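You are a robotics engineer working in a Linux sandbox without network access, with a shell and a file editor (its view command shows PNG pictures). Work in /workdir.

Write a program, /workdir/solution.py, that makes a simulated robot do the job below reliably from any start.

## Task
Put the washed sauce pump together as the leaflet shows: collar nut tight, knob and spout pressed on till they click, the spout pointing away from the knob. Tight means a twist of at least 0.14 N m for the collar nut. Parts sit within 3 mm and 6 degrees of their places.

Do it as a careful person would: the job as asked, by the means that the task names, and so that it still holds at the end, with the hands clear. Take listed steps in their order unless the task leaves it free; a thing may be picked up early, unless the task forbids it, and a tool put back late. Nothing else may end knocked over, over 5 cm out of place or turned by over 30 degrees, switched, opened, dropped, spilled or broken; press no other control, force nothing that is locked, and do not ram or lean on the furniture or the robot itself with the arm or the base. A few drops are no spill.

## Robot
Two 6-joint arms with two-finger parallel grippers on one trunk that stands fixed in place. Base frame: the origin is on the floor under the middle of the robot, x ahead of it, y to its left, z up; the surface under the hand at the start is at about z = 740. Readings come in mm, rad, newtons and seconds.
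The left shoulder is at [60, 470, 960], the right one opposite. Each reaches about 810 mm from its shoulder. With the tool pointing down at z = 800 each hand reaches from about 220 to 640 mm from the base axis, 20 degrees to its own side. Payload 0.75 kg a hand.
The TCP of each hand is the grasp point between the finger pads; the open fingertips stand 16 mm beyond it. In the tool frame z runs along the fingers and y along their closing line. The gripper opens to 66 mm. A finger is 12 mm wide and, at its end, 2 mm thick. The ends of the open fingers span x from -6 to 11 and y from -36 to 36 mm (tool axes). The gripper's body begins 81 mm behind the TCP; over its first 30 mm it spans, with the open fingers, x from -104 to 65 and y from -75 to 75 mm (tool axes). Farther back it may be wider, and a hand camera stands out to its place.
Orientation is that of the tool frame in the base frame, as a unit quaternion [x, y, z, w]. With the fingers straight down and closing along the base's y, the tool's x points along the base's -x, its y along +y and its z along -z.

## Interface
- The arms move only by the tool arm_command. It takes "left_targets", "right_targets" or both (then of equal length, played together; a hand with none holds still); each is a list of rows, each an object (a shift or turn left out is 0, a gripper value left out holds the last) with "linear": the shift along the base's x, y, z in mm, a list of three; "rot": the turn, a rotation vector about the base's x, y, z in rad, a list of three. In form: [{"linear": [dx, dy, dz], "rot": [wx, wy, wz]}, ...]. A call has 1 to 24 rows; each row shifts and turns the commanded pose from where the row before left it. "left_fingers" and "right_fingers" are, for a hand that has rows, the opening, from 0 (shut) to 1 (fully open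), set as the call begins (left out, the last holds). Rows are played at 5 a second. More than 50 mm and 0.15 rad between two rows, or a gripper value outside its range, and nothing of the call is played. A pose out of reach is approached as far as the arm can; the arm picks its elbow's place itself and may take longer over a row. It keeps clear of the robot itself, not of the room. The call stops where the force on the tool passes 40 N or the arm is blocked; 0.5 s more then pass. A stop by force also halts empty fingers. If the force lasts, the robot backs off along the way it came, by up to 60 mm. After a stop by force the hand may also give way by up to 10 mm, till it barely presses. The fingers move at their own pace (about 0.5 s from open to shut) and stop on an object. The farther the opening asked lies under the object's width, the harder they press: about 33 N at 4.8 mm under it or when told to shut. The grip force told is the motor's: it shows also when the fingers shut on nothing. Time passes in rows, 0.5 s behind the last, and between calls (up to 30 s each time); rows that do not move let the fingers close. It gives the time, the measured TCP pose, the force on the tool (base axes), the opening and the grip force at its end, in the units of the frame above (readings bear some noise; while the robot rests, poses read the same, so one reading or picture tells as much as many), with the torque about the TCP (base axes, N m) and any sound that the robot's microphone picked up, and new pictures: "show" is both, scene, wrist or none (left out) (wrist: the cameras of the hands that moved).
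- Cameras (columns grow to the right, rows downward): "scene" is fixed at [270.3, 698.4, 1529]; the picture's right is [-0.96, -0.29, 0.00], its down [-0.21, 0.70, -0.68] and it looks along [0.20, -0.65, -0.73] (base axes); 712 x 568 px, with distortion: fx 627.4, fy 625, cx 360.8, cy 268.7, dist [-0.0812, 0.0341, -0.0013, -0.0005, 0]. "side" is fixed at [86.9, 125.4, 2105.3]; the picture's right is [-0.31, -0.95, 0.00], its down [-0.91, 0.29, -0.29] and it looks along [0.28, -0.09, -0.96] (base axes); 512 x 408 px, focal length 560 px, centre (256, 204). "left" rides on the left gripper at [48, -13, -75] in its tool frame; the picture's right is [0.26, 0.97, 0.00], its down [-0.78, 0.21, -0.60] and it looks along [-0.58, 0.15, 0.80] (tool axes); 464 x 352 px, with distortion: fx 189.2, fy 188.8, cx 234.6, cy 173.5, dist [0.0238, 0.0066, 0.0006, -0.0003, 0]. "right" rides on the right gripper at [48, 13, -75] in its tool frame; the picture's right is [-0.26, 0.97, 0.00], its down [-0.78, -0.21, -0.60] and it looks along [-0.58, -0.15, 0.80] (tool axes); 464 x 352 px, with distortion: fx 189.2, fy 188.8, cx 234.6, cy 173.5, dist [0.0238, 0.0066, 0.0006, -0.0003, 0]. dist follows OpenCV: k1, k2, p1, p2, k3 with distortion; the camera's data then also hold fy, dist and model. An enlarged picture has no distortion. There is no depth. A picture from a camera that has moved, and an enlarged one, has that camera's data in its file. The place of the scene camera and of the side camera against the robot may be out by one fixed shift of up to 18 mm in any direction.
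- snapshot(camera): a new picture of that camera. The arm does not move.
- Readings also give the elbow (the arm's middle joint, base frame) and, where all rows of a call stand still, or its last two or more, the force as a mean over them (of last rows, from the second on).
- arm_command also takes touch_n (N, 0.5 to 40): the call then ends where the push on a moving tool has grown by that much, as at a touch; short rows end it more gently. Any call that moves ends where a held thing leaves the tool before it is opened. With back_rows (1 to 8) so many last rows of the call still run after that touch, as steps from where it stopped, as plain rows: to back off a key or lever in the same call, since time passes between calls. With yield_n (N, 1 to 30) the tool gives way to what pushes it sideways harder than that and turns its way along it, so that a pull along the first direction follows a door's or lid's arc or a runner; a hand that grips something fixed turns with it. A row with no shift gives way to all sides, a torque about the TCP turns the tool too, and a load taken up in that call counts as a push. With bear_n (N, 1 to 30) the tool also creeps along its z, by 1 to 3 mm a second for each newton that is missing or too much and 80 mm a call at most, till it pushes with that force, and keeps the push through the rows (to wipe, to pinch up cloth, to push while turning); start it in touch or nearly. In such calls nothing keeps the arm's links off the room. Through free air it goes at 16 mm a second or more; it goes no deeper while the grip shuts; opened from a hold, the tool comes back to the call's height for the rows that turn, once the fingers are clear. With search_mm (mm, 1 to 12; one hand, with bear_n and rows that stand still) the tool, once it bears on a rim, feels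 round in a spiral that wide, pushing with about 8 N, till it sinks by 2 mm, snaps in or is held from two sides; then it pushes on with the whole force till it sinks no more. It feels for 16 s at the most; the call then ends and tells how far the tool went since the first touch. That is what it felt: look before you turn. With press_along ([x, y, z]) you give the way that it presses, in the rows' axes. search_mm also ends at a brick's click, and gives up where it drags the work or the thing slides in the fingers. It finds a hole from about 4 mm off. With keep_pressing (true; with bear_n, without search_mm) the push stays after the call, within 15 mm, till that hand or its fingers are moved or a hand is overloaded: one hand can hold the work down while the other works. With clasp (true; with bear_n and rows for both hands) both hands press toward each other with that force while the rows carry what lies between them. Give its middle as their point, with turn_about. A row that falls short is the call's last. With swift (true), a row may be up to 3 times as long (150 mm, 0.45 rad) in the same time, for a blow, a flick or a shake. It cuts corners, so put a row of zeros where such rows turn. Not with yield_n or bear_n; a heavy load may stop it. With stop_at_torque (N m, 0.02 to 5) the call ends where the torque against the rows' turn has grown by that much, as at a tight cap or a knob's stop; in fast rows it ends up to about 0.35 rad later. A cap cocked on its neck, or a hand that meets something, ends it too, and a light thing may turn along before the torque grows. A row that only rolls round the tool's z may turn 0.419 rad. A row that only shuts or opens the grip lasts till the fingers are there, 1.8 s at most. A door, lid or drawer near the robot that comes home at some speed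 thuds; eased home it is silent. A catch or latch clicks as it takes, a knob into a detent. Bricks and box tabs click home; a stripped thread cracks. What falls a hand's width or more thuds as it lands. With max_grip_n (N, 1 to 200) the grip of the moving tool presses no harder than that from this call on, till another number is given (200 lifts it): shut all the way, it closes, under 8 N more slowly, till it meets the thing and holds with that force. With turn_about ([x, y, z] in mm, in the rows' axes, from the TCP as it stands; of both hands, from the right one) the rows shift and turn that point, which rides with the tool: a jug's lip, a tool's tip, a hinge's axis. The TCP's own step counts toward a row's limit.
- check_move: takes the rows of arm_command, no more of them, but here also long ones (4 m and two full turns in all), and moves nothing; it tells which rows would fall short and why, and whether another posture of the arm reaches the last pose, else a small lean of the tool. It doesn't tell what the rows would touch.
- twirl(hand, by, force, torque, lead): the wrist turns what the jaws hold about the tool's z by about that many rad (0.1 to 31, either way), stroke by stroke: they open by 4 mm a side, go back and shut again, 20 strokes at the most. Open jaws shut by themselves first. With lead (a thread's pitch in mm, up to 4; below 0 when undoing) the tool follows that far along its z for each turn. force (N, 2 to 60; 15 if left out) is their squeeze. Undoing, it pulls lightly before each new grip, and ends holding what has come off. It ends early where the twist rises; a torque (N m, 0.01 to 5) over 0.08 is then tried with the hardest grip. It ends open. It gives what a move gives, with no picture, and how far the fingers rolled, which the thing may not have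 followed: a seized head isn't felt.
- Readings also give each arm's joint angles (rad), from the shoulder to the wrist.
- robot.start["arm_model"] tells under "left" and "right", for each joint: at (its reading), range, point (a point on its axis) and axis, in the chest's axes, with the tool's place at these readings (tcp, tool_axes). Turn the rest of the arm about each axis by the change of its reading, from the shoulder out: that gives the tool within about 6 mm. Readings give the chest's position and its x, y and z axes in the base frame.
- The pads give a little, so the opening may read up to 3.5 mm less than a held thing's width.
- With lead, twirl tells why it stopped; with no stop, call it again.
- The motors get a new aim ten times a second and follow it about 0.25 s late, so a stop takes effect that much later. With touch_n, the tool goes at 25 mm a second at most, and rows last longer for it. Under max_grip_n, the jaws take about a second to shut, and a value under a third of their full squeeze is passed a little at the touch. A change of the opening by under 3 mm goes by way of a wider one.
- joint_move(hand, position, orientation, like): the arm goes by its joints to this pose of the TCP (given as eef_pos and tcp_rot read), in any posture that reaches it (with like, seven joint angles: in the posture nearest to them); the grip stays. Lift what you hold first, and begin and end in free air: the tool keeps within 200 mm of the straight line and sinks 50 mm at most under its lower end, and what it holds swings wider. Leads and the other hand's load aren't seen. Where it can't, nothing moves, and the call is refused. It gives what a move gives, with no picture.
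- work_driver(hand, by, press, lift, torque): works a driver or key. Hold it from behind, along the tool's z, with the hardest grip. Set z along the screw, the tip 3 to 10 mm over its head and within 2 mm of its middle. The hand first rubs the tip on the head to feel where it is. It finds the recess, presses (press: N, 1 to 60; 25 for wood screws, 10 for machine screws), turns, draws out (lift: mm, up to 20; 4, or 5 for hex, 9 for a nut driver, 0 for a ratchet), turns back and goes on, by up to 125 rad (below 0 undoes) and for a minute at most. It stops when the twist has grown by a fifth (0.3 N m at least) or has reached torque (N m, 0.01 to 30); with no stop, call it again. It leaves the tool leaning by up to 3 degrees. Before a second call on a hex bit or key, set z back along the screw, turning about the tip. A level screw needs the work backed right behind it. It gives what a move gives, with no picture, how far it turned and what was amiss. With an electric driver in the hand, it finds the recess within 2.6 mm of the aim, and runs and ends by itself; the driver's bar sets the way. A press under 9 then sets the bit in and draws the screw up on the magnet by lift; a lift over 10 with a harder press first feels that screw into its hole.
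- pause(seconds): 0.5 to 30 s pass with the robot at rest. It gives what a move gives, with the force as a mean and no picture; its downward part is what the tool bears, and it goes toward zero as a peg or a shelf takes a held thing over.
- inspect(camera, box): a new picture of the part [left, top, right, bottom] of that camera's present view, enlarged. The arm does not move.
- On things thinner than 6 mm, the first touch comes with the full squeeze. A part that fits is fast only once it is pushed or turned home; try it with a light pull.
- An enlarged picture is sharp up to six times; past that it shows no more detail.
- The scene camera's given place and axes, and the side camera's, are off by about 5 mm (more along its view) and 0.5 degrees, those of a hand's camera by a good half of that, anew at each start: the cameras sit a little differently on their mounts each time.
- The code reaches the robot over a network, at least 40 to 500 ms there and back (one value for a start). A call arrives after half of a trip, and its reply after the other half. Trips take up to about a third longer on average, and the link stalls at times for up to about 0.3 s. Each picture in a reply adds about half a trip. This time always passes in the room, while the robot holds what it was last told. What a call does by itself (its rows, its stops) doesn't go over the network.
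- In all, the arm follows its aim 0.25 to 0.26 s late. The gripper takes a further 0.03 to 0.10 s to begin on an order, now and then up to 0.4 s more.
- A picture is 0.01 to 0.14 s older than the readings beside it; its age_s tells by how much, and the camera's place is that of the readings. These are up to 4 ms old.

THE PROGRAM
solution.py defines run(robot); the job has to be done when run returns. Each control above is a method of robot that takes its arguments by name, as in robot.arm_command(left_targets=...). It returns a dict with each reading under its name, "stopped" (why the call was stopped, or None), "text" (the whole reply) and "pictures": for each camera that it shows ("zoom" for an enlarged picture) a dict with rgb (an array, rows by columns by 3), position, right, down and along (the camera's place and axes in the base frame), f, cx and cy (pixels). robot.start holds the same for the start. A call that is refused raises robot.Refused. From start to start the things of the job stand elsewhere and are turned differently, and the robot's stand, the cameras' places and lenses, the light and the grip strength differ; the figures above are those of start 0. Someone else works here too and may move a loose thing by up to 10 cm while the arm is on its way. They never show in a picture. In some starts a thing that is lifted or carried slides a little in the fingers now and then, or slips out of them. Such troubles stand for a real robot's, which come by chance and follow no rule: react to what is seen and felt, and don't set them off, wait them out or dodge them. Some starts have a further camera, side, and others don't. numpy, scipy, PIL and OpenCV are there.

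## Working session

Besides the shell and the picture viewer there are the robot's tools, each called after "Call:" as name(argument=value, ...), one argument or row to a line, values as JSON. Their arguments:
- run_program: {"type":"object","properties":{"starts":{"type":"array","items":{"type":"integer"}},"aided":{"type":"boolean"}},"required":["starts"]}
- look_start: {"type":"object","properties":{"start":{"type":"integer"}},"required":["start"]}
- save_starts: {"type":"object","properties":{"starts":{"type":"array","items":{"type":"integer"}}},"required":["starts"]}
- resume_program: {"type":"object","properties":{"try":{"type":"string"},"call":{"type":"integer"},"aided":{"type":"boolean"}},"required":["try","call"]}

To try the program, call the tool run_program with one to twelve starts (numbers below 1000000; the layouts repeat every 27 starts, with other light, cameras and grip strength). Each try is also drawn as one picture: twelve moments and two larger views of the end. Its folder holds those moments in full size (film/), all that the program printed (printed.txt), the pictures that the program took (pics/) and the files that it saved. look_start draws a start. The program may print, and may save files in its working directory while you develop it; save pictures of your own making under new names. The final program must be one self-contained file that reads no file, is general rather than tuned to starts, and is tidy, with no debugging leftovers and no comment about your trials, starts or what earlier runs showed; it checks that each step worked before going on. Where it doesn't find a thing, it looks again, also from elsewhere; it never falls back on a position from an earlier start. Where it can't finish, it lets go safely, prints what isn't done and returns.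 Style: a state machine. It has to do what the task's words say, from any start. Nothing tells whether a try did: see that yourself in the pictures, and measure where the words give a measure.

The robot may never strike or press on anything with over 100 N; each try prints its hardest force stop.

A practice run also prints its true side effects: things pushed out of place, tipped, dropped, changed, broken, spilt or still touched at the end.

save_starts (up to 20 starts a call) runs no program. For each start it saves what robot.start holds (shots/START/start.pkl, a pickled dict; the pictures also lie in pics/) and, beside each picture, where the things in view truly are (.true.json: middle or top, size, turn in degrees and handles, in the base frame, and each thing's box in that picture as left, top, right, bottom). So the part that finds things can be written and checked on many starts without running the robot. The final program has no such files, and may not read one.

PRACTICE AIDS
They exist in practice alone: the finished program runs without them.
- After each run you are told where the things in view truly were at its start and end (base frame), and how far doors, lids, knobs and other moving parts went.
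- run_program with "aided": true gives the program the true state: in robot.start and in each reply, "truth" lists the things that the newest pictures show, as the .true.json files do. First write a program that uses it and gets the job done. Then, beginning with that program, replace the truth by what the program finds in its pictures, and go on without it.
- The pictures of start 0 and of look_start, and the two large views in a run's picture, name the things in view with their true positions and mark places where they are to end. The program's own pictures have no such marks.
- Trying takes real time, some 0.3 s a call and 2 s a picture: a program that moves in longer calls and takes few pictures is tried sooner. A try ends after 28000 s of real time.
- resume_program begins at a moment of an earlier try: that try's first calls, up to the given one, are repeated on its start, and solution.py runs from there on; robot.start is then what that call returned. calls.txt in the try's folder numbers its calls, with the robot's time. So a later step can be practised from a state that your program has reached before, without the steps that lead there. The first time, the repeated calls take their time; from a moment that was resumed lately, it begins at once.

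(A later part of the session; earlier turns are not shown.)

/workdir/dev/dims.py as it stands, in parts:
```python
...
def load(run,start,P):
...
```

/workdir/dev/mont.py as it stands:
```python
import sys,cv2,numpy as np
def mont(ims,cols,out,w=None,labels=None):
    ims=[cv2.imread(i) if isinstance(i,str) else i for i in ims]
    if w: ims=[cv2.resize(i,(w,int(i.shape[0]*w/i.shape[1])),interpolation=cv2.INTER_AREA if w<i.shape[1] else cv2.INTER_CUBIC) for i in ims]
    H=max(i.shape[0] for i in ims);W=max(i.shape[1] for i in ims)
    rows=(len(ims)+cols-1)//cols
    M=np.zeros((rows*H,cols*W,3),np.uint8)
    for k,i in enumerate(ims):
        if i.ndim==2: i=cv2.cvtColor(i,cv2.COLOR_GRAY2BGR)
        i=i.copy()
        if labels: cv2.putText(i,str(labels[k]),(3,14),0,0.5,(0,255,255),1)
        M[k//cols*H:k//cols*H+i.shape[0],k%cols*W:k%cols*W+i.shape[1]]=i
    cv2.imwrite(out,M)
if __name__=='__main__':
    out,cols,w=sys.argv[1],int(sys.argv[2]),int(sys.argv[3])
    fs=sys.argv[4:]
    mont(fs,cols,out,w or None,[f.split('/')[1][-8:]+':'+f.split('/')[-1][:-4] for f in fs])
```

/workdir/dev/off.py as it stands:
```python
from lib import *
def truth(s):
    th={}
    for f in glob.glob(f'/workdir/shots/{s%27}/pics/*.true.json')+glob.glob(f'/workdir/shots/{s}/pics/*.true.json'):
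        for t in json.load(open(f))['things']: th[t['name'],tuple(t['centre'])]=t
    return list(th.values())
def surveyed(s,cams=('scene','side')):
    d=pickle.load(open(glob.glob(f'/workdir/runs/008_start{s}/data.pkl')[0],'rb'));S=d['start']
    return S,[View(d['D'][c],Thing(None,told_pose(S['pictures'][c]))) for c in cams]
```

```bash
cd /workdir && cat src/j_job.py dev/h.py
```

```text
# ---------------------------------------------------------------- the job, as a state machine

Step = collections.namedtuple("Step", "part place seat")
MOST_TROUBLES, MOST_STATES = 9, 120


def leaflet_steps(s):
    """The leaflet's steps: each part, where it is let go, and where it then sits on that place's base."""
    barrel, outlet, tip = np.array([BARREL_X, 0, MOUTH]), np.array([OUTLET_X, 0, MOUTH]), 94 * Z

    def step(part, base, at, heights, seat, first=(), play=6.5):
        stages = [*first, *[(base, at, height) for height in heights]]
        return Step(part, Place(base, stages, play=play, pressed=part in (s.knob, s.spout)), shift(at + seat * Z))

    return [step(s.body, s.jar, JAR_FLOOR * Z, (22, -1), 0, [(s.jar, JAR_RIM * Z, 8)]),
            step(s.lid, s.body, (JAR_RIM - JAR_FLOOR - LID_SKIRT) * Z, (31, -2), 0, play=14),
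            step(s.balls[0], s.body, barrel, (13, 11), -88),
            step(s.balls[1], s.body, outlet, (13, 11), -34),
            step(s.spring, s.body, barrel, (6, -18), -86, play=9),
            step(s.plunger, s.body, barrel, (6, -33), -41, play=15),
            step(s.nut, s.body, barrel, (6, -14), -12, [(s.plunger, tip, 4), (s.plunger, tip, -17)]),
            *[step(ring, s.plunger, tip, (6, -24), seat, play=12) for ring, seat in zip(s.rings, (-47, -35))],
            step(s.knob, s.plunger, tip, (6, -12), -12, play=9),
            step(s.spout, s.body, outlet, (6, -18), -18, play=9)]


class Job:
    """Each state does its work and gives the next state. Whatever goes wrong leads to recover."""

    def __init__(self, robot):
        pictures = robot.start["pictures"]
        self.cameras = [Camera(robot, name, Thing(None, told_pose(pictures[name])))
                        for name in ("scene", "side") if name in pictures]
        self.arms = [Worker(robot, name, self.cameras[0].eye.T[:3, 3]) for name in ("left", "right")]
        self.arms[0].mate, self.arms[1].mate = self.arms[::-1]
        self.scene = self.steps = self.route = self.pick = self.arm = self.place = self.twin = self.stroke = None
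        self.troubles, self.states, self.fumbles, self.turned, self.twists = [], 0, 0, 0, []
        self.state = self.survey

    @property
    def part(self):
        return self.steps[0].part

    @property
    def spent(self):
        return len(self.troubles) >= MOST_TROUBLES or self.states >= MOST_STATES

    def advance(self):
        self.states += 1
        try:
            self.state = self.state()
        except Exception as trouble:
            self.troubles.append(trouble)
            self.state = self.recover if len(self.troubles) < MOST_TROUBLES + 3 else self.finish

    def use(self, arm):
        """Parks all arms but this one."""
        for other in self.arms:
            if other is not arm:
                other.park()
        self.arm = arm

    def survey(self):
        """Looks the table over with the fixed cameras."""
        self.use(None)
        views = [camera.mosaic(grid((250, 760), (-480, 480), (TABLE, TABLE + 60)), 0.8, []) for camera in self.cameras]
        if not self.scene:
            self.scene = self.arms[0].scene = self.arms[1].scene = Scene(views)
            self.scene.find_leaflet(views)
            self.steps = leaflet_steps(self.scene)
        self.scene.review(views)
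        wanted = [self.scene.jar, self.part] if self.troubles else self.scene.parts
        return self.search if any(part.local is None for part in wanted) else self.plan

    def search(self):
        """Looks with the hands' cameras for what the fixed cameras don't show, first behind the jar."""
        scene = self.scene
        for x, y in (150, 50), (-110, 40), (110, 260), (-130, 280):
            for arm in self.arms:
                target = apply(scene.board.T, np.array([x, -arm.side * y, 0]))
                eye = target + 220 * Z + 110 * unit((arm.links.shoulder - target) * (0.5, 1, 0))
                cost, H = vantage(scene, arm, eye, target)
                if cost < HOPELESS and any(part.local is None for part in scene.parts):
                    self.use(arm)
                    view = arm.travel(H, 66)
                    for part in [part for part in scene.parts if part.local is None]:
                        scene.find([view], part, least=0.5)
        for part in scene.jar, self.part:
            if part.local is None:
                raise Trouble(f"the {part.name} is nowhere to be seen")
        return self.plan

    def plan(self):
        """Chooses the hand and the grasp for the next part."""
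        scene = self.scene
        if self.spent:
            return self.finish
        if self.part.local is None:
            return self.survey
        if self.stroke:
            return self.screw
        if not scene.body.rides(scene.jar) and scene.jar.T[1, 0] > 0:
            scene.jar.T = scene.jar.T @ about(2, np.pi)
        self.route = Route(scene, self.arms, self.part, self.steps[0].place, self.perches())
        self.pick = self.route.first()
        if self.pick.cost > HOPELESS:
            raise Trouble(f"neither hand can get at the {self.part.name}")
        return self.approach

    def perches(self):
        """Places on the outlet where a part can wait to be taken anew."""
        body, outlet, top = self.scene.body, np.array([OUTLET_X, 0, MOUTH]), self.part.shape.high[2]
        if self.part.shape is SPOUT:
            stages = [(body, outlet, 6), (body, outlet, -12)]
            return [Place(body, stages, yaw) for yaw in about(2, np.r_[-120:0:30, 30:121:30] * DEG)]
        if self.part.shape in (KNOB, NUT):
            return [Place(body, [(body, outlet, top + 7), (body, outlet, top)], about(0, np.pi))]
        return []

    def approach(self):
        """Takes the hand near the part and has a close look at it."""
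        scene, part, pick = self.scene, self.part, self.pick
        self.use(pick.arm)
        H, was = part.T @ pick.twin @ pick.grasp, part.middle
        view = self.arm.travel(backed(H, FAR), pick.width + 16)
        if scene.fit_closely(self.arm.look_at(part, border=18), part) < 0.4:
            part.not_at.append(was)
            if not scene.find([view], part, was, 0.55):
                raise Trouble(f"the {part.name} is not where it was")
            return self.plan
        self.pick = pick = self.route.first(self.arm)
        change = step_to(self.arm.hand.T, backed(part.T @ pick.twin @ pick.grasp, FAR))
        if pick.cost > HOPELESS or self.spent:
            return self.plan
        return self.take if pick.arm is self.arm and norm(change[:3]) < 30 and norm(change[3:]) < 0.4 else self.approach

    def take(self):
        part, pick = self.part, self.pick
        opening = best_opening(self.scene, part, part.T @ pick.twin @ pick.grasp, pick.width)
        if abs(opening - self.arm.width) > 2:
            self.arm.grip(opening)
        self.place, self.fumbles = None, 0
        self.arm.grab(part, pick)
        part.not_at.clear()
        return self.carry

    def carry(self):
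        """Takes the part over the place where it is to go next."""
        arm, scene = self.arm, self.scene
        self.place, self.twin = self.route.next_place(arm, aside=self.fumbles > 1 or self.spent)
        above = shift(20 * Z) @ self.place.pose(0) @ self.twin @ inv(self.part.local)
        if norm((above - arm.hand.T)[:2, 3]) > 40:
            self.use(arm)
        arm.see_held(arm.travel(above), 0.6)
        if self.place.base is not scene.board:
            arm.mate.watch(self.place.point(0))
            arm.gauge(*self.place.stages[0][:2], 4)
        miss = step_to(self.part.T, self.place.pose(0) @ self.twin)
        return self.carry if (norm(miss[:2]) > 20 or norm(miss[3:]) > 0.2) and not self.spent else self.put

    def put(self):
        """Lines the part up, lowers it, presses it home where it has to click, and lets go."""
        arm, place, on_board = self.arm, self.place, self.place.base is self.scene.board
        for stage in range(len(place.stages) - 1):
            if on_board:
                arm.settle(place.pose(stage) @ self.twin @ inv(self.part.local), 8 * Z, 3, 2)
            else:
                arm.line_up(place, stage, self.twin)
        arm.lower(place, self.twin)
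        if place.pressed:
            arm.press()
        arm.let_go(None if on_board else place.base)
        self.part.T = place.pose(-1)
        arm.back_off()
        return self.check if place is self.steps[0].place else self.plan

    def check(self):
        """Sees whether the part sits in its place."""
        arm, (part, place, seat) = self.arm, self.steps[0]
        part.local = seat
        if part.shape in (BALL, SPRING):
            sits = self.scene.lies_inside(arm.look_into(place.point(0)), part, place.point(0))
        else:
            sits = self.scene.sits([hand.view_of_pump(part, border=30) for hand in self.arms], part, seat)
        if not sits:
            raise Trouble(f"the {part.name} doesn't sit in its place")
        return self.screw if part.shape is NUT else self.next_step

    def screw(self):
        """Takes the hand that can best turn the nut to it."""
        scene, nut = self.scene, self.part
        arm, *self.stroke = best_stroke(scene, self.arms, nut, scene.body.T @ shift((BARREL_X, 0, NUT_HOME)))
        self.use(arm)
        view = arm.travel(backed(self.nut_axis() @ self.stroke[0], FAR), 62)
        if not arm.see_pump(view):
            raise Trouble("the pump is not where it was")
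        arm.glide(backed(self.nut_axis() @ self.stroke[0], NEAR))
        return self.turn_nut

    def nut_axis(self):
        return pose(self.scene.body.T[:3, :3], self.scene.nut.T[:3, 3])

    def turn_nut(self):
        """One stroke: grips the nut, turns it as far as the hand goes or till it is tight, and opens."""
        arm, nut, (grasp, stroke) = self.arm, self.part, self.stroke
        if not arm.see_pump(arm.look_at(nut, border=30), 0.8):
            raise Trouble("the pump is not where it was")
        axis, turned, tight = self.nut_axis(), 0, False
        arm.settle(axis @ grasp, -8 * (axis @ grasp)[:3, 2], 1.5, 3)
        arm.grip(0, 20)
        if abs(arm.width - 44) > 4:
            raise Trouble(f"the fingers shut to {arm.width:.0f} mm on the collar nut")
        arm.exerts[2] = -3
        while turned < stroke - 1e-3 and not tight:
            left = min(2.7 * 2 * np.pi - self.turned, (nut.local[2, 3] - NUT_HOME - 1.5) / THREAD * 2 * np.pi)
            step = min(np.clip(left, 8 * DEG, 60 * DEG), stroke - turned)
            arm.swing(axis, grasp, -turned, -turned - step, free=False)
            turned, self.turned = turned + step, self.turned + step
            nut.local = shift(-step / (2 * np.pi) * THREAD * Z) @ nut.local
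            self.twists.append(arm.torque[2])
            tight = left < 60 * DEG and self.is_tight(axis)
        arm.exerts[2] = 0
        arm.glide(arm.hand.T, free=False)
        arm.grip(62)
        if not tight and self.turned < 6 * 2 * np.pi:
            arm.swing(axis, grasp, -turned, 0)
            return self.turn_nut
        arm.back_off()
        return self.check_nut

    def is_tight(self, axis):
        """Whether the twist has risen well past what is asked, or far enough to take the jar along."""
        rise = np.array(self.twists[-2:]) - np.quantile(self.twists, 0.4)
        if rise[-1] > 0.1:
            self.arm.see_pump(self.arm.orient(), 2)
        dragged = -step_to(axis, self.nut_axis())[5] / DEG
        return rise.min() > 0.24 or (rise[-1] > 0.17 and dragged > 4) or dragged > 10

    def check_nut(self):
        arm, nut = self.arm, self.part
        arm.see_pump(arm.orient(), 2)
        arm.mate.watch(nut.middle)
        views = [hand.view_of_pump(nut, border=30) for hand in self.arms]
        if self.turned >= 6 * 2 * np.pi or not self.scene.sits(views, nut, shift((BARREL_X, 0, NUT_HOME))):
            self.stroke, self.turned, self.twists = None, 0, []
            raise Trouble("the collar nut doesn't go home")
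        return self.next_step

    def next_step(self):
        self.steps.pop(0).part.seated = True
        self.troubles, self.states, self.stroke = [], 0, None
        return self.plan if self.steps else self.finish

    def recover(self):
        """Gets the hand clear, with the part if it still has it, and goes on from what is then seen."""
        arm = self.arm
        if arm and not arm.parked:
            self.fumbles, arm.exerts = self.fumbles + 1, np.zeros(6)
            if arm.holds and self.fumbles < 4:
                below = (self.place.pose(0) @ self.twin - self.part.T)[2, 3] if self.place else -15
                arm.glide(shift(np.clip(below + 15, 0, 110) * Z) @ arm.hand.T, free=False)
                return self.carry
            if arm.held:
                arm.let_go()
                self.part.local = None
            elif arm.reply[arm.name + "_grasp_force"] > 3:
                arm.let_go()
            arm.back_off()
        return self.finish if self.spent else self.survey

    def finish(self):
        """Takes the hands clear and tells how far the job got."""
        for arm in self.arms:
                if arm.held:
                    arm.let_go()
                arm.park()
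        if self.steps == []:
            print("The pump is put together.")
        else:
            left = ", ".join(step.part.name for step in self.steps) if self.steps else "all parts"
            print(f"Not fitted: {left}.", *(f"Last trouble: {trouble}." for trouble in self.troubles[-1:]))


def run(robot):
    job = Job(robot)
    while job.state:
        job.advance()
import pickle,time,os,json,re,traceback,types
np.set_printoptions(precision=1,suppress=True,linewidth=220)
_G=globals()
class _Pk(pickle.Pickler):
    def persistent_id(self,o):
        if isinstance(o,Spy): return 'robot'
        if isinstance(o,Shape): return ('F',FINGERS.index(o)) if o in FINGERS else [k for k,v in _G.items() if v is o][0]
        if isinstance(o,type) and _G.get(o.__name__) is o and o.__module__==Job.__module__: return o.__name__
def _load(f,robot):
    u=type('U',(pickle.Unpickler,),dict(persistent_load=lambda s,k: robot if k=='robot' else FINGERS[k[1]] if isinstance(k,tuple) else _G[k]))(open(f,'rb'));return u.load()
def overlay(view,things,scale=1.5):
    im=(255*(view.rgb[:,:,::-1]/255)**.65).astype(np.uint8);scale=min(scale,1400/im.shape[1])
    im=cv2.warpAffine(im,np.array([[scale,0,0],[0,scale,0.]]),tuple((view.size*scale).astype(int)),flags=cv2.INTER_CUBIC)
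    for l in outlines([view],things,160):
        for p,b in zip(l.pixels()[0],l.border): cv2.circle(im,tuple(int(x) for x in p*scale*16),14,(0,0,255) if b else (255,255,0),-1,cv2.LINE_AA,4)
    return im
class Spy:
    def __init__(s,robot,n=0,out='.',rec=None):
        s.r,s.n,s.out,s.rec,s.views,s.job,s.truth,s.t=robot,n,out,rec,[],None,{},0;s.start=robot and robot.start
        for d in('ck','rec','dbg'): os.makedirs(f'{out}/{d}',exist_ok=True)
        s.log=open(f'{out}/log.txt','w');_G['SPY']=s
    def flush(s):
        for n,v in s.views:
            if s.job and s.job.scene: s.job.scene.screen([v]);cv2.imwrite(f'{s.out}/dbg/{n:03d}.jpg',overlay(v,s.job.scene.things+[f for a in s.job.arms for f in a.fingers if not a.parked]))
            if s.job and s.job.scene: pickle.dump(dict(eye=v.eye.T,things=[(getattr(t,'name','board'),t.T,t.parent is v.eye.parent) for t in s.job.scene.things],fingers=[f.T for a in s.job.arms for f in a.fingers if not a.parked]),open(f'{s.out}/dbg/{n:03d}.pkl','wb'))
        s.views=[]
    def __getattr__(s,name):
        if name.startswith('__'): raise AttributeError(name)
        if name=='Refused': return s.r.Refused if s.r else ZeroDivisionError
        def call(**k):
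            if name not in('inspect','snapshot'): s.flush()
            s.n+=1
            if s.rec:
                nm,k0,r=pickle.load(open(f'{s.rec}/rec/{s.n:03d}.pkl','rb'))
                if nm!=name: raise SystemExit(f'replay diverged at {s.n}: {name} vs {nm}')
            else:
                r=getattr(s.r,name)(**k);pickle.dump((name,k,dict(r)),open(f'{s.out}/rec/{s.n:03d}.pkl','wb'))
            s.t=r.get('t',s.t)
            if r.get('truth'): s.truth=r['truth']
            odd=[l for l in r.get('text','').split('\n') if l and not re.match(r'(t|left_\w+|right_\w+|\w+_joint angles|chest \w+):|.*picture|.*of its own|.*joints allow|taken|stops so far|.*mean force',l)]
            if odd: P('   !',' / '.join(odd)[:300])
            return r
        return call
def P(*a): QUIET or print(f'{SPY.n:3d}',*[f'{x:.2f}' if isinstance(x,float) else x for x in a],file=SPY.log,flush=True)
def st(a,b): s=step_to(a,b);return f'{s[:3]}{s[3:]/DEG}'
def _wrap(owner,name):
    def deco(f):
        old=_G[name] if owner is None else getattr(owner,name)
        new=functools.wraps(old)(lambda *a,**k: f(old,*a,**k))
        _G.__setitem__(name,new) if owner is None else setattr(owner,name,new)
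    return deco
for _n in('whole','close_up','mosaic'):
    @_wrap(Camera,_n)
    def _(old,*a,**k): v=old(*a,**k);SPY.views.append((SPY.n,v));return v
@_wrap(None,'track')
def _(old,views,things,m,*a,**k): T=m.T;r=old(views,things,m,*a,**k);P('   track',getattr(m,'name','eye'),r,st(T,m.T));return r
@_wrap(Worker,'orient')
def _(old,A): T=A.hand.T;v=old(A);P('   orient',support([v],[t for t in A.scene.things if t is not A.held]),st(T,A.hand.T),'at',A.hand.T[:3,3].round(),'pitch %.0f'%(pitch(A.hand.T)/DEG));return v
@_wrap(Worker,'find_fingers')
def _(old,A,v): T=A.eye.local;old(A,v);P('   fingers',support([v],A.fingers),st(T,A.eye.local))
@_wrap(Scene,'fit_loose')
def _(old,S,views,p,T,*a):
    r=old(S,views,p,T,*a)
    if a: P('   loose',p.name,r,int(explained(views,p)),st(T,p.T))
    return r
@_wrap(Scene,'find')
def _(old,S,views,p,*a,**k): r=old(S,views,p,*a,**k);P('   find',p.name,r and evidence(views,p)[0],r and p.middle.round());return r
@_wrap(Arm,'settle')
def _(old,A,goal,*a,**k): n=SPY.n;old(A,goal,*a,**k);P('   settle',SPY.n-n,step_to(A.hand.T,goal)[:3])
@_wrap(Arm,'grip')
def _(old,A,*a,**k): T=A.hand.T;old(A,*a,**k);P('   grip',A.width,A.reply[A.name+'_grasp_force'],step_to(T,A.hand.T)[:3],'F',A.force)
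@_wrap(Worker,'lower')
def _(old,A,place,twin):
    try: old(A,place,twin)
    except Trouble:
        if A.mate.post: A.mate.look_at(A.held,border=25)
        raise
    finally: P('   lower',(A.held.T-place.pose(-1)@twin)[2,3],'F',A.force)
@_wrap(Worker,'gauge')
def _(old,A,t,p,d):
    global QUIET
    rel=lambda: np.r_[A.held.middle-apply(t.T,p),rotvec(A.held.T@inv(R)@J@inv(A.scene.jar.T))/DEG];R,J=A.held.T,A.scene.jar.T;a=rel();QUIET=True
    try: old(A,t,p,d)
    finally: QUIET=False
    V=[v for n,v in SPY.views[-2:]];d=rel()-a;P('   gauge',*['%d'%(100*support([v],x)) for x in([A.held],A.scene.pump) for v in V],d[:3],d[3:],'miss',st(A.held.T@inv(SPY.job.twin),SPY.job.place.pose(-2)))
QUIET=False
@_wrap(Arm,'glide')
def _(old,A,*g,**k):
    old(A,*g,**k)
    if len(g)>10 and k.get('pace')==6: P('   stir',step_to(g[-1],A.hand.T)[:3],'F',A.force)
@_wrap(Job,'is_tight')
def _(old,J,axis):
    r=old(J,axis);T={t['name'].split()[-1]:t for t in SPY.truth}
    if J.twists[-1]-np.median(J.twists)>.07: P('   twist',J.turned/2/np.pi,J.twists[-1],np.median(J.twists),step_to(axis,J.nut_axis())[5]/DEG,J.scene.nut.local[2,3])
    return r
@_wrap(Arm,'follow')
def _(old,A,*a,**k):
    old(A,*a,**k)
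    if A.exerts[2]<-3.5: P('   push',A.exerts[2],A.hand.T[:3,3],A.force)
@_wrap(Scene,'lies_inside')
def _(old,S,v,p,m): P('   inside',float(v.colour_at("red", m + grid(*[np.arange(-8, 8.1,.5)] * 2, [0])).mean()),support([v],[S.body]));return old(S,v,p,m)
@_wrap(Route,'next_place')
def _(old,R,*a,**k):
    r=old(R,*a,**k)
    if r[0] is not R.goal: P('   RELAY',r[0].point(-1).round())
    return r
@_wrap(Job,'survey')
def _(old,J):
    import fcntl,ctypes
    with open('/tmp/survey%d.lock'%(os.getpid()*7919%1009%3),'w') as f:
        try: return old(J)
        finally: SPY.flush();ctypes.CDLL('libc.so.6').malloc_trim(0)
def true_part(job):
    n=job.part.name.split()[-1]
    P('   true',*[f"{np.array(t['centre']).astype(int)} t{t['tilt']} y{t['yaw']:.0f}" for t in SPY.truth if t['name'].endswith(n)],'mine',job.part.middle.round() if job.part.local is not None else None)
def true_stack():
    tr=SPY.truth;tr=tr if isinstance(tr,list) else []
    j=[t for t in tr if t['name']=='sauce jar']
    if j: P('   TRUE',j[0]['centre'],j[0]['yaw'],*[f"| {t['name'].split()[-1]} {(np.array(t['centre'][:2])-j[0]['centre'][:2]).astype(int)} z{t['foot_top_z'][0]:.0f} t{t['tilt']} y{t['yaw']:.0f}" for t in tr if t is not j[0] and 'board' not in t['name'] and abs(np.array(t['centre'][:2])-j[0]['centre'][:2]).max()<75 and t['foot_top_z'][0]>753])
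def drive(job,cfg):
    SPY.job=job;t0=time.time();k=0
    try:
        while job.state:
            k+=1;name=job.state.__name__;part=job.steps[0].part.name if job.steps else ''
            _Pk(open(f'{SPY.out}/ck/{SPY.n:03d}_{name}.pkl','wb')).dump(job)
            P(name.upper(),part,job.arm.name if job.arm else '','t=%.0f real=%.0f cpu=%.0f mem=%d'%(SPY.t,time.time()-t0,time.process_time(),__import__('resource').getrusage(0).ru_maxrss/1024))
            if re.match(cfg.get('stop','^$'),f'{name} {part}') or k>cfg.get('states',400): break
            nt=len(job.troubles);job.advance()
            if len(job.troubles)>nt:
                e=job.troubles[-1];P('TROUBLE',str(e) if isinstance(e,Trouble) else 'BUG '+''.join(traceback.format_exception(e))[-900:]);job.troubles[-1]=str(e)
                if job.steps: true_part(job)
                if not isinstance(e,Trouble) and not cfg.get('bugs'): print('BUG');break
                if nt+1>=cfg.get('troubles',99): print('TROUBLES',part);break
            SPY.flush()
            if name in('plan','approach') and job.pick: P('   pick',job.pick.cost,job.pick.arm.name,job.pick.width)
            if name.startswith('check'): true_stack()
            if name=='plan' and job.steps: true_part(job)
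        if cfg.get('then'): exec(open('/workdir/dev/'+cfg['then']).read(),dict(_G,job=job))
    except Exception: P(traceback.format_exc()[-900:]);print('FAILED')
    SPY.flush()
def run(robot):
    cfg=json.load(open('/workdir/dev/cfg.json'));cv2.setNumThreads(1)
    if cfg.get('resume'):
        f=cfg['resume'];job=_load(f,Spy(robot,int(os.path.basename(f).split('_')[0])))
        if cfg.get('patch'): exec(cfg['patch'],dict(_G,job=job))
    else:
        pickle.dump(dict(robot.start),open('start.pkl','wb'));job=Job(Spy(robot))
    drive(job,cfg)
```

```bash
cd /workdir && cat dev/lay.py dev/rp.py dev/show.py dev/tb dev/lg dev/ed.py dev/build.py; ls; ls runs | tail -30
```

```text
exec(open('/workdir/dev/rp.py').read())
def truth0(s):
    th={}
    for f in glob.glob(f'/workdir/shots/{s%27}/pics/*.true.json'):
        for t in json.load(open(f))['things']: th[t['name'],tuple(t['centre'])]=t
    return list(th.values())
def layout(s):
    "a Job at its first plan, in the true frame"
    f=f'/workdir/v/lay{s}.pkl';Spy(None,0,'/workdir/v/rp')
    if not os.path.exists(f):
        c=[x for x in sorted(glob.glob(f'/workdir/runs/*_start{s}/ck/0[0-5]?_plan.pkl'),key=lambda x:(-int(x.split('/')[3][:3]),x)) if int(x.split('/')[3][:3])>=19]
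        if c: W=_load(c[0],SPY).scene;L=[t.local for t in [W.board,W.leaflet]+W.parts]
        else:
            d=pickle.load(open(f'/workdir/runs/008_start{s}/data.pkl','rb'));W=Scene([View(d['D'][c],Thing(None,told_pose(d['start']['pictures'][c]))) for c in('scene','side')]);L=[W.board.T]+pickle.load(open(f'/workdir/v/scene{s}.pkl','rb'))
        B=shift([t for t in truth0(s) if 'board' in t['name']][0]['centre'][:2]+[752])@inv(L[0])
        pickle.dump([None if T is None else B@T for T in L],open(f,'wb'))
    r=types.SimpleNamespace(start=pickle.load(open(f'/workdir/shots/{s}/start.pkl','rb')));J=Job(r)
    global board_in
    L=pickle.load(open(f,'rb'));old=board_in;board_in=lambda v:L[0];W=Scene([J.cameras[0].first]);board_in=old
    for t,T in zip([W.board,W.leaflet]+W.parts,L): t.local=T
    if W.jar.T[1,0]>0: W.jar.T=W.jar.T@about(2,np.pi)
    J.scene=J.arms[0].scene=J.arms[1].scene=W;J.steps=leaflet_steps(W);return J
ALL=[s for s in range(20) if s!=13]
import sys;sys.path.insert(0,'/workdir/dev')
import glob,os
for _f in sorted(glob.glob('/workdir/src/*.py'))+['/workdir/dev/h.py']: exec(compile(open(_f).read(),_f,'exec'))
from mont import mont
def rdir(r): return sorted(glob.glob(f'/workdir/runs/*{r}'))[-1]
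def replay(r,ck,out='/workdir/v/rp'):
    d=rdir(r);f=sorted(glob.glob(f'{d}/ck/{ck}*.pkl'))[0];job=_load(f,Spy(None,int(os.path.basename(f).split('_')[0]),out,d));SPY.job=job;return job
def rec(r,n): return pickle.load(open(f'{rdir(r)}/rec/{n:03d}.pkl','rb'))
def snap(r,n,d=None):
    "view and things as they were believed after picture n"
    S=pickle.load(open(f'{d or rdir(r)}/dbg/{n:03d}.pkl','rb'));shapes={p.name:p for p in make_parts()} if not hasattr(snap,'s') else snap.s;snap.s=shapes
    th=[]
    for name,T,held in S['things']:
        t=copy.copy(shapes[name]) if name in shapes else Thing(BOARD if name=='board' else LEAFLET);t.local=T;t.name=name;t.held=held;th.append(t)
    F=[Thing(s,T,None,1.2) for s,T in zip(FINGERS*2,S['fingers'])]
    for f in F: f.name='finger'
    v=View(list(rec(r,n)[2]['pictures'].values())[0],Thing(None,S['eye']),th+F);v.n=n;v.things={t.name:t for t in th};return v
def fitdims(samples,build,p,rounds=(10,8,6,5,4,3,3,3),fixed=(),known=spread(1.5,3)):
    "samples: (view,thing); build(dict)->Shape"
    from scipy.spatial import cKDTree
    keys=[k for k in p if k not in fixed];B=lambda p: build(types.SimpleNamespace(**p))
    for reach in rounds:
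        S=B(p);E=[B(dict(p,**{k:p[k]+1e-4})).edge for k in keys];tr=[cKDTree(e) for e in E];L=[]
        for v,t in samples:
            t.shape=S;l=outlines([v],[t],500)
            if not l: continue
            l=l[0];l.measure(reach);J=[]
            for e,k in zip(E,tr):
                d,j=k.query(l.points);J.append(dot(((e[j]-l.points)*1e4*(d<.01)[:,None])@t.T[:3,:3].T,l.pull))
            l.J=np.c_[l.lever(t),np.array(J).T];l.c=np.r_[6*len(L)+np.arange(6),np.arange(-len(keys),0)];L.append(l)
        N=6*len(L)+len(keys);step=np.zeros(N)
        for w in np.geomspace(.6*reach,max(.2*reach,.8),6):
            H=np.diag(np.r_[np.tile(np.diag(known),len(L)),np.ones(len(keys))/.5**2]);g=np.zeros(N)
            for l in L:
                t,wt=l.match(l.J@step[l.c],w);W=l.J.T*(wt/max(.6,w/2)**2);H[np.ix_(l.c,l.c)]+=W@l.J;g[l.c]+=W@t
            step=np.linalg.solve(H,g)
        for l in L: l.thing.T=nudge(l.thing.T,step[l.c[:6]])
        for k,x in zip(keys,step[-len(keys):]): p[k]+=x
    S=B(p)
    for v,t in samples: t.shape=S
    sd=np.sqrt(np.diag(inv(H)))[-len(keys):];print(' '.join(f'{k}={p[k]:.2f}'+'?'*int(s>.2) for k,s in zip(keys,sd)),np.mean([support([v],[t]) for v,t in samples]).round(2))
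def crop(v,t,size=380,things=None):
    uv=v.project(apply(t.T,t.shape.touch))[0];c=(uv.min(0)+uv.max(0))/2;h=np.ptp(uv,axis=0).max()*.56;k=size/2/h
    im=cv2.warpAffine((255*(v.rgb[:,:,::-1]/255)**.5).astype('uint8'),np.c_[np.eye(2)*k,(h-c)*k],(size,size),flags=cv2.INTER_CUBIC)
    for l in outlines([v],things or [t],200):
        for p,b in zip(l.pixels()[0],l.border): cv2.circle(im,tuple(int(x) for x in (p-c+h)*k*16),14,(0,0,255) if b else (255,255,0),-1,cv2.LINE_AA,4)
    return im
import sys,glob,os,pickle;sys.path.insert(0,'/workdir/dev')
from mont import *
# show.py RUN cols w n n n  (r-prefixed numbers: raw picture; RUN:n for another run)
def rd(r): return sorted(glob.glob(f'/workdir/runs/*{r}'))[-1] if not os.path.isdir(r) else r
def im(n):
    d=rd(n.split(':')[0] if ':' in n else sys.argv[1]);n=n.split(':')[-1]
    if n[0]=='r': return (255*(list(pickle.load(open(f'{d}/rec/{int(n[1:]):03d}.pkl','rb'))[2]['pictures'].values())[0]['rgb'][:,:,::-1]/255)**.65).astype('uint8')
    return cv2.imread(f'{d}/dbg/{int(n):03d}.jpg')
if os.path.exists('/workdir/v/a.png'): os.remove('/workdir/v/a.png')
mont([im(n) for n in sys.argv[4:]],int(sys.argv[2]),'/workdir/v/a.png',int(sys.argv[3]),sys.argv[4:])
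#!/bin/bash
# troubles of runs
for d in /workdir/runs/$1*; do echo "== $(basename $d) $(grep real= $d/log.txt | tail -1)"; /workdir/dev/lg $(basename $d) | grep -E "TROUBLE|true |${2:-ZZZ}" | cut -c1-${W:-130} | awk '/ true /{if(p)print "   "$0;p=0;next}{print;p=/TROUBLE/}'; done
#!/bin/bash
# lg RUN from to [grep -v pattern]
d=$(ls -d /workdir/runs/*$1 | tail -1)
awk -v a=${2:-0} -v b=${3:-99999} '{if($1~/^[0-9]+$/)n=$1} n>=a&&n<=b' $d/log.txt | sed 's/  */ /g;s/\.0,/,/g;s/\[ /[/g;s/ \]/]/g;s/ real=.*//' | grep -Ev "${4:-ZZZZ}" | cut -c1-${W:-200}
def sub(f,*pairs):
    f='/workdir/'+f;s=open(f).read()
    for a,b in zip(pairs[::2],pairs[1::2]):
        assert a in s,(f,a);s=s.replace(a,b)
    open(f,'w').write(s)
def cut(f,a,b,new):
    "replace from a up to (not including) b; b None: to the end"
    f='/workdir/'+f;s=open(f).read();i=s.index(a);j=len(s) if b is None else s.index(b,i+1)
    open(f,'w').write(s[:i]+new+s[j:])
import glob,sys
s='\n\n'.join(open(f).read() for f in sorted(glob.glob('/workdir/src/*.py')))
for f in sys.argv[1:]: s+='\n\n'+open(f'/workdir/dev/{f}.py').read()
open('/workdir/solution.py','w').write(s)
compile(s,'solution.py','exec');print(len(s.splitlines()),'lines')
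dev
logs
pics
runs
shots
solution.py
src
start0
v
016_start2
016_start5
016_start9
017_start5
017_start9
018_start14
018_start2
018_start5
018_start9
019_start14
019_start2
019_start5
019_start9
020_start1
020_start11
020_start13
020_start14
020_start16
020_start18
020_start2
020_start3
020_start6
020_start7
020_start8
020_start9
021_start11
021_start17
021_start19
021_start6
021_start8
```

View /workdir/start0/pics/000_scene.png

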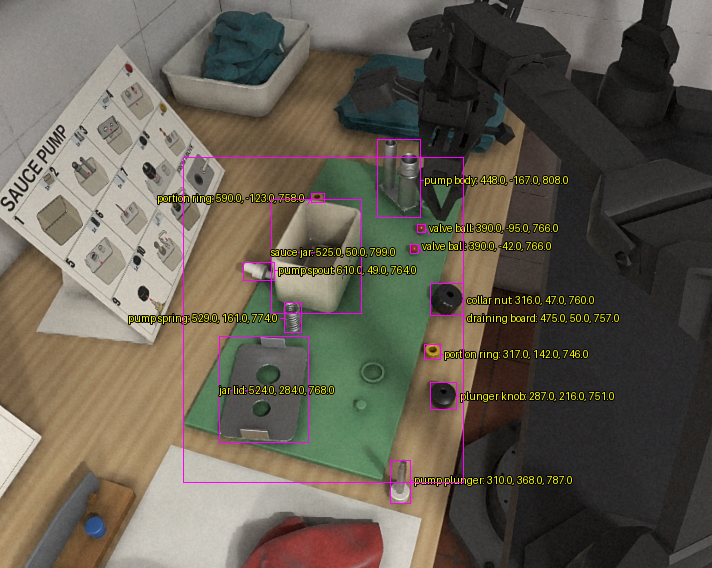

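```bash
cd /workdir && dev/tb 020; ls v | head -80; ls runs/020_start1; cat runs/020_start1/printed.txt | tail; python3 -c "
import json;d=json.load(open('shots/0/pics/000_scene.true.json'));
for t in d['things']: print(t)"
```

```text
== 020_start1 634 PLAN spout  t=1176 real=3779 cpu=364 mem=878
588 TROUBLE the spout is not where it was
   588 true [493 22 889] t0 y179 mine None
613 TROUBLE neither hand can get at the spout
   613 true [493 22 889] t0 y179 mine [759. -106. 755.]
634 TROUBLE neither hand can get at the spout
   634 true [493 22 889] t0 y179 mine [759. -106. 755.]
== 020_start11   0 SURVEY   t=0 real=0 cpu=1 mem=107
== 020_start13   0 SURVEY   t=0 real=0 cpu=1 mem=106
== 020_start14 235 PUT spring left t=417 real=1973 cpu=204 mem=611
210 TROUBLE the spring doesn't go in
   210 true [530 74 894] t3 y-41 mine [534. 80. 891.]
230 TROUBLE the spring doesn't go in
   230 true [533 72 894] t1 y-26 mine [536. 76. 890.]
248 TROUBLE the spring doesn't go in
   248 true [530 74 894] t2 y-41 mine [533. 79. 887.]
== 020_start16 157 PUT lid left t=301 real=1769 cpu=145 mem=754
100 TROUBLE the lid doesn't go in
   100 true [531 47 883] t3 y-93 mine [534. 55. 881.]
128 TROUBLE the lid doesn't go in
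   128 true [537 41 883] t5 y-89 mine [543. 50. 879.]
190 TROUBLE the left arm was stopped in row 3 (left hand): the force on the tool passed its limit at 40 N (the readings are from a
   190 true [553 38 880] t5 y-89 mine [555. 45. 882.]
== 020_start18 707 SEARCH spout  t=1396 real=4113 cpu=387 mem=627
638 TROUBLE the spout is not where it was
   638 true [543 -79 889] t0 y180 mine None
691 TROUBLE the spout is nowhere to be seen
   691 true [543 -79 889] t0 y180 mine None
745 TROUBLE the spout is nowhere to be seen
   745 true [543 -79 889] t0 y180 mine None
== 020_start2   0 SURVEY   t=0 real=0 cpu=1 mem=107
== 020_start3  30 CARRY pump body right t=49 real=611 cpu=68 mem=621
== 020_start6   0 SURVEY   t=0 real=0 cpu=1 mem=97
== 020_start7 507 PLAN ring  t=945 real=3293 cpu=282 mem=648
 88 TROUBLE the lid doesn't go in
    88 true [524 -45 881] t1 y-88 mine [523. -43. 883.]
476 TROUBLE neither hand can get at the ring
   476 true [526 -24 808] t0 y-124 [527 -25 884] t0 y-108 [603 -45 758] t0 y109 mine [600. -39. 758.]
494 TROUBLE neither hand can get at the ring
   494 true [526 -24 808] t0 y-124 [527 -25 884] t0 y-108 [603 -45 758] t0 y109 mine [600. -39. 758.]
507 TROUBLE neither hand can get at the ring
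   507 true [526 -24 808] t0 y-124 [527 -25 884] t0 y-108 [603 -45 758] t0 y109 mine [600. -39. 758.]
== 020_start8   0 SURVEY   t=0 real=0 cpu=1 mem=94
== 020_start9   0 SURVEY   t=0 real=0 cpu=1 mem=107
1.txt
2.txt
a.png
b.png
lay0.pkl
lay1.pkl
lay10.pkl
lay11.pkl
lay12.pkl
lay14.pkl
lay15.pkl
lay16.pkl
lay17.pkl
lay18.pkl
lay19.pkl
lay2.pkl
lay3.pkl
lay4.pkl
lay5.pkl
lay6.pkl
lay7.pkl
lay8.pkl
lay9.pkl
rp
s0.png
s10.png
s12.png
s14.png
s15.png
s4.png
s5.png
s9.png
scene0.pkl
scene10.pkl
scene12.pkl
scene14.pkl
scene15.pkl
scene4.pkl
scene5.pkl
scene9.pkl
src_old1
src_old2
calls.txt
ck
dbg
film
film.png
log.txt
pics
printed.txt
rec
solution.py
start.pkl
TROUBLES spout
{'name': 'pump body', 'centre': [448.0, -167.0, 808.0], 'size': [88.0, 39.0, 112.0], 'yaw': -40.0, 'tilt': 0, 'foot_top_z': [752.0, 864.0], 'box': [377, 139, 420, 217]}
{'name': 'jar lid', 'centre': [524.0, 284.0, 768.0], 'size': [152.0, 102.0, 32.0], 'yaw': 103.0, 'tilt': 0, 'foot_top_z': [752.0, 784.0], 'box': [219, 336, 308, 442]}
{'name': 'valve ball', 'centre': [390.0, -42.0, 766.0], 'size': [14.0, 14.0, 14.0], 'yaw': 90.0, 'tilt': 0, 'foot_top_z': [759.0, 773.0], 'box': [410, 244, 418, 253]}
{'name': 'valve ball', 'centre': [390.0, -95.0, 766.0], 'size': [14.0, 14.0, 14.0], 'yaw': 90.0, 'tilt': 0, 'foot_top_z': [759.0, 773.0], 'box': [417, 224, 425, 232]}
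{'name': 'pump spring', 'centre': [529.0, 161.0, 774.0], 'size': [24.0, 23.0, 45.0], 'yaw': 3.0, 'tilt': 0, 'foot_top_z': [752.0, 797.0], 'box': [284, 302, 301, 332]}
{'name': 'pump plunger', 'centre': [310.0, 368.0, 787.0], 'size': [25.0, 25.0, 94.0], 'yaw': 118.0, 'tilt': 0, 'foot_top_z': [740.0, 834.0], 'box': [390, 460, 410, 503]}
{'name': 'portion ring', 'centre': [590.0, -123.0, 758.0], 'size': [22.0, 21.0, 12.0], 'yaw': -50.0, 'tilt': 0, 'foot_top_z': [752.0, 764.0], 'box': [311, 193, 324, 202]}
{'name': 'portion ring', 'centre': [317.0, 142.0, 746.0], 'size': [22.0, 21.0, 12.0], 'yaw': 1.0, 'tilt': 0, 'foot_top_z': [740.0, 752.0], 'box': [424, 344, 440, 359]}
{'name': 'collar nut', 'centre': [316.0, 47.0, 760.0], 'size': [45.0, 45.0, 28.0], 'yaw': -180.0, 'tilt': 18, 'foot_top_z': [740.0, 780.0], 'box': [430, 283, 463, 315]}
{'name': 'plunger knob', 'centre': [287.0, 216.0, 751.0], 'size': [36.0, 36.0, 22.0], 'yaw': -90.0, 'tilt': 180, 'foot_top_z': [740.0, 762.0], 'box': [430, 382, 456, 409]}
{'name': 'pump spout', 'centre': [610.0, 49.0, 764.0], 'size': [88.0, 24.0, 68.0], 'yaw': -89.0, 'tilt': 103, 'foot_top_z': [744.0, 783.0], 'box': [243, 262, 274, 280]}
{'name': 'sauce jar', 'centre': [525.0, 50.0, 799.0], 'size': [150.0, 100.0, 95.0], 'yaw': -90.0, 'tilt': 0, 'foot_top_z': [752.0, 847.0], 'box': [271, 199, 361, 313]}
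{'name': 'draining board', 'centre': [475.0, 50.0, 757.0], 'size': [620.0, 280.0, 34.0], 'yaw': -90.0, 'tilt': 0, 'foot_top_z': [740.0, 774.0], 'box': [183, 157, 463, 482]}
```

```bash
cd /workdir && echo '{"troubles":3}' > dev/cfg.json && cp -r src v/src_old3 && dev/lg 020_start1 545 600 | cut -c1-170; cat dev/t_plan.py; df -h /workdir | tail -1; free -m; nproc
```

```text
545 loose spout 0.73 27 [0.3 -0.2 0.5][-0.8 0.1 0.3]
545 pick 8.50 right 24
545 TAKE spout right t=1052
546 settle 1 [-0.6 -0.9 -1.3]
547 track spout 0.79 [0.1 0.1 -0.7][0.7 -0.2 0.]
548 settle 1 [0.6 -1. -0.4]
549 grip 22.40 33.40 [0.2 -0.4 -0.3] F [0.3 1.2 3.4]
551 track spout 0.70 [-0.7 -0.1 -0.2][0.1 0.4 -0.8]
551 CARRY spout right t=1062
551 RELAY [530. 15. 871.]
554 orient 0.68 [-0.5 1. 1.7][-0.6 0. 0.3] at [530. 7. 934.] pitch 74
554 track spout 0.79 [-0.4 -2.4 0.2][-2. -0. -0.9]
557 orient 0.79 [0.2 0.4 -1.6][-0.5 -0.2 -0.2] at [311. 18. 895.] pitch 30
558 track eye 0.95 [-0.2 0.7 -0.9][0.1 -0.2 -0.2]
560 gauge 79 31 78 50 [2.2 1. -0.9] [0.2 0.3 -0.8] miss [-1.2 1.4 -21.5][2.6 -0.2 1.]
560 PUT spout right t=1083
563 settle 3 [-0.2 -0.8 -1.6]
565 gauge 78 7 83 21 [-2.3 -0.2 1.1] [-3. 1. -0.1] miss [2.6 1.4 -2.4][3. -0.8 0.4]
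568 settle 3 [0.6 -0.5 1.5]
570 gauge 84 15 87 20 [0.8 0.9 0.3] [2.7 -0.8 0.7] miss [-0.8 -3.3 0.6][-2.8 0.7 -0.6]
572 settle 2 [-0.4 -0.1 -0.]
574 gauge 77 32 83 22 [-0.3 0.1 -0.] [1.6 -0.2 0.8] miss [-0.3 -1.6 -0.2][-1.6 0.1 -0.5]
575 settle 1 [0.1 0.3 1.9]
577 gauge 71 37 85 22 [0.1 0.8 -0.] [-0.3 0.1 0.4] miss [0. -0.6 1.9][0.3 -0. -0.5]
578 stir [0.8 -0. -0.8] F [-8. -5.4 1.6]
579 lower 0.78 F [-1.9 -0.5 3.9]
580 grip 39.60 0.10 [-0.1 0.1 -0.6] F [-2.7 -2.1 1.7]
581 PLAN spout right t=1136
581 pick 1.87 right 24
581 true [493 22 889] t0 y179 mine [498. 15. 891.]
581 APPROACH spout right t=1136
587 orient 0.62 [1.9 -4. -1.2][0.1 -0.1 0.] at [488. 9. 935.] pitch 60
588 loose spout 0.38 2 [5. 9. 0.3][2.8 -4.8 6.9]
588 find spout False False
588 TROUBLE the spout is not where it was
588 true [493 22 889] t0 y179 mine None
588 pick 1.87 right 24
588 RECOVER spout right t=1159
589 SURVEY spout right t=1166
import sys,time; sys.path.insert(0,'/workdir/dev')
from off import *
class R: pass
for s in map(int,sys.argv[1:]):
    S,V=surveyed(s);r=R();r.start=S;J=Job(r)
    f=f'/workdir/v/scene{s}.pkl'
    W=J.scene=Scene(V)
    if os.path.exists(f):
        for t,T in zip([W.leaflet]+W.parts,pickle.load(open(f,'rb'))): t.local=T
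    else:
        W.find_leaflet(V)
        for p in W.parts: W.find(V,p)
        pickle.dump([t.local for t in [W.leaflet]+W.parts],open(f,'wb'))
    if W.jar.T[1,0]>0: W.jar.T=W.jar.T@about(2,np.pi)
    if s==0: W.knob.T=turn(np.pi*X,W.knob.middle)@W.knob.T
    J.steps=leaflet_steps(W);print('start',s,W.jar.T[:2,3])
    while J.steps:
        p=J.part;o=[];t0=time.time()
        for i in range(4):
            rt=Route(W,J.arms,p,J.steps[0].place,J.perches());k=rt.first();A=k.arm;H=p.T@k.twin@k.grasp
            A.hand.T=H;p.parent=A.hand;p.local=inv(k.grasp);A.width=k.width
            c=0;pl,tw=rt.next_place(A);H2=pl.pose(-1)@tw@k.grasp
            o.append(f"{A.name[0]} {k.cost:.1f} {pitch(H)/DEG:.0f}>{pitch(H2)/DEG:.0f}")
            p.parent=None;p.T=pl.pose(-1)
            if pl is J.steps[0].place: break
        p.parent=J.steps[0].place.base;p.local=J.steps[0].seat;J.steps.pop(0)
        if len(o)>1 or k.cost>4: print(f'  {p.name[-6:]:6} {time.time()-t0:.1f}s',' | '.join(o))
/dev/vda        252G  9.0G   73G  12% /
               total        used        free      shared  buff/cache   available
Mem:            3984         304        3739          13         128        3680
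Swap:              0           0           0
2
```

```bash
cd /workdir && python3 dev/show.py 020_start1 3 500 557 558 559 560 587 588
```

```text
(no output)
```

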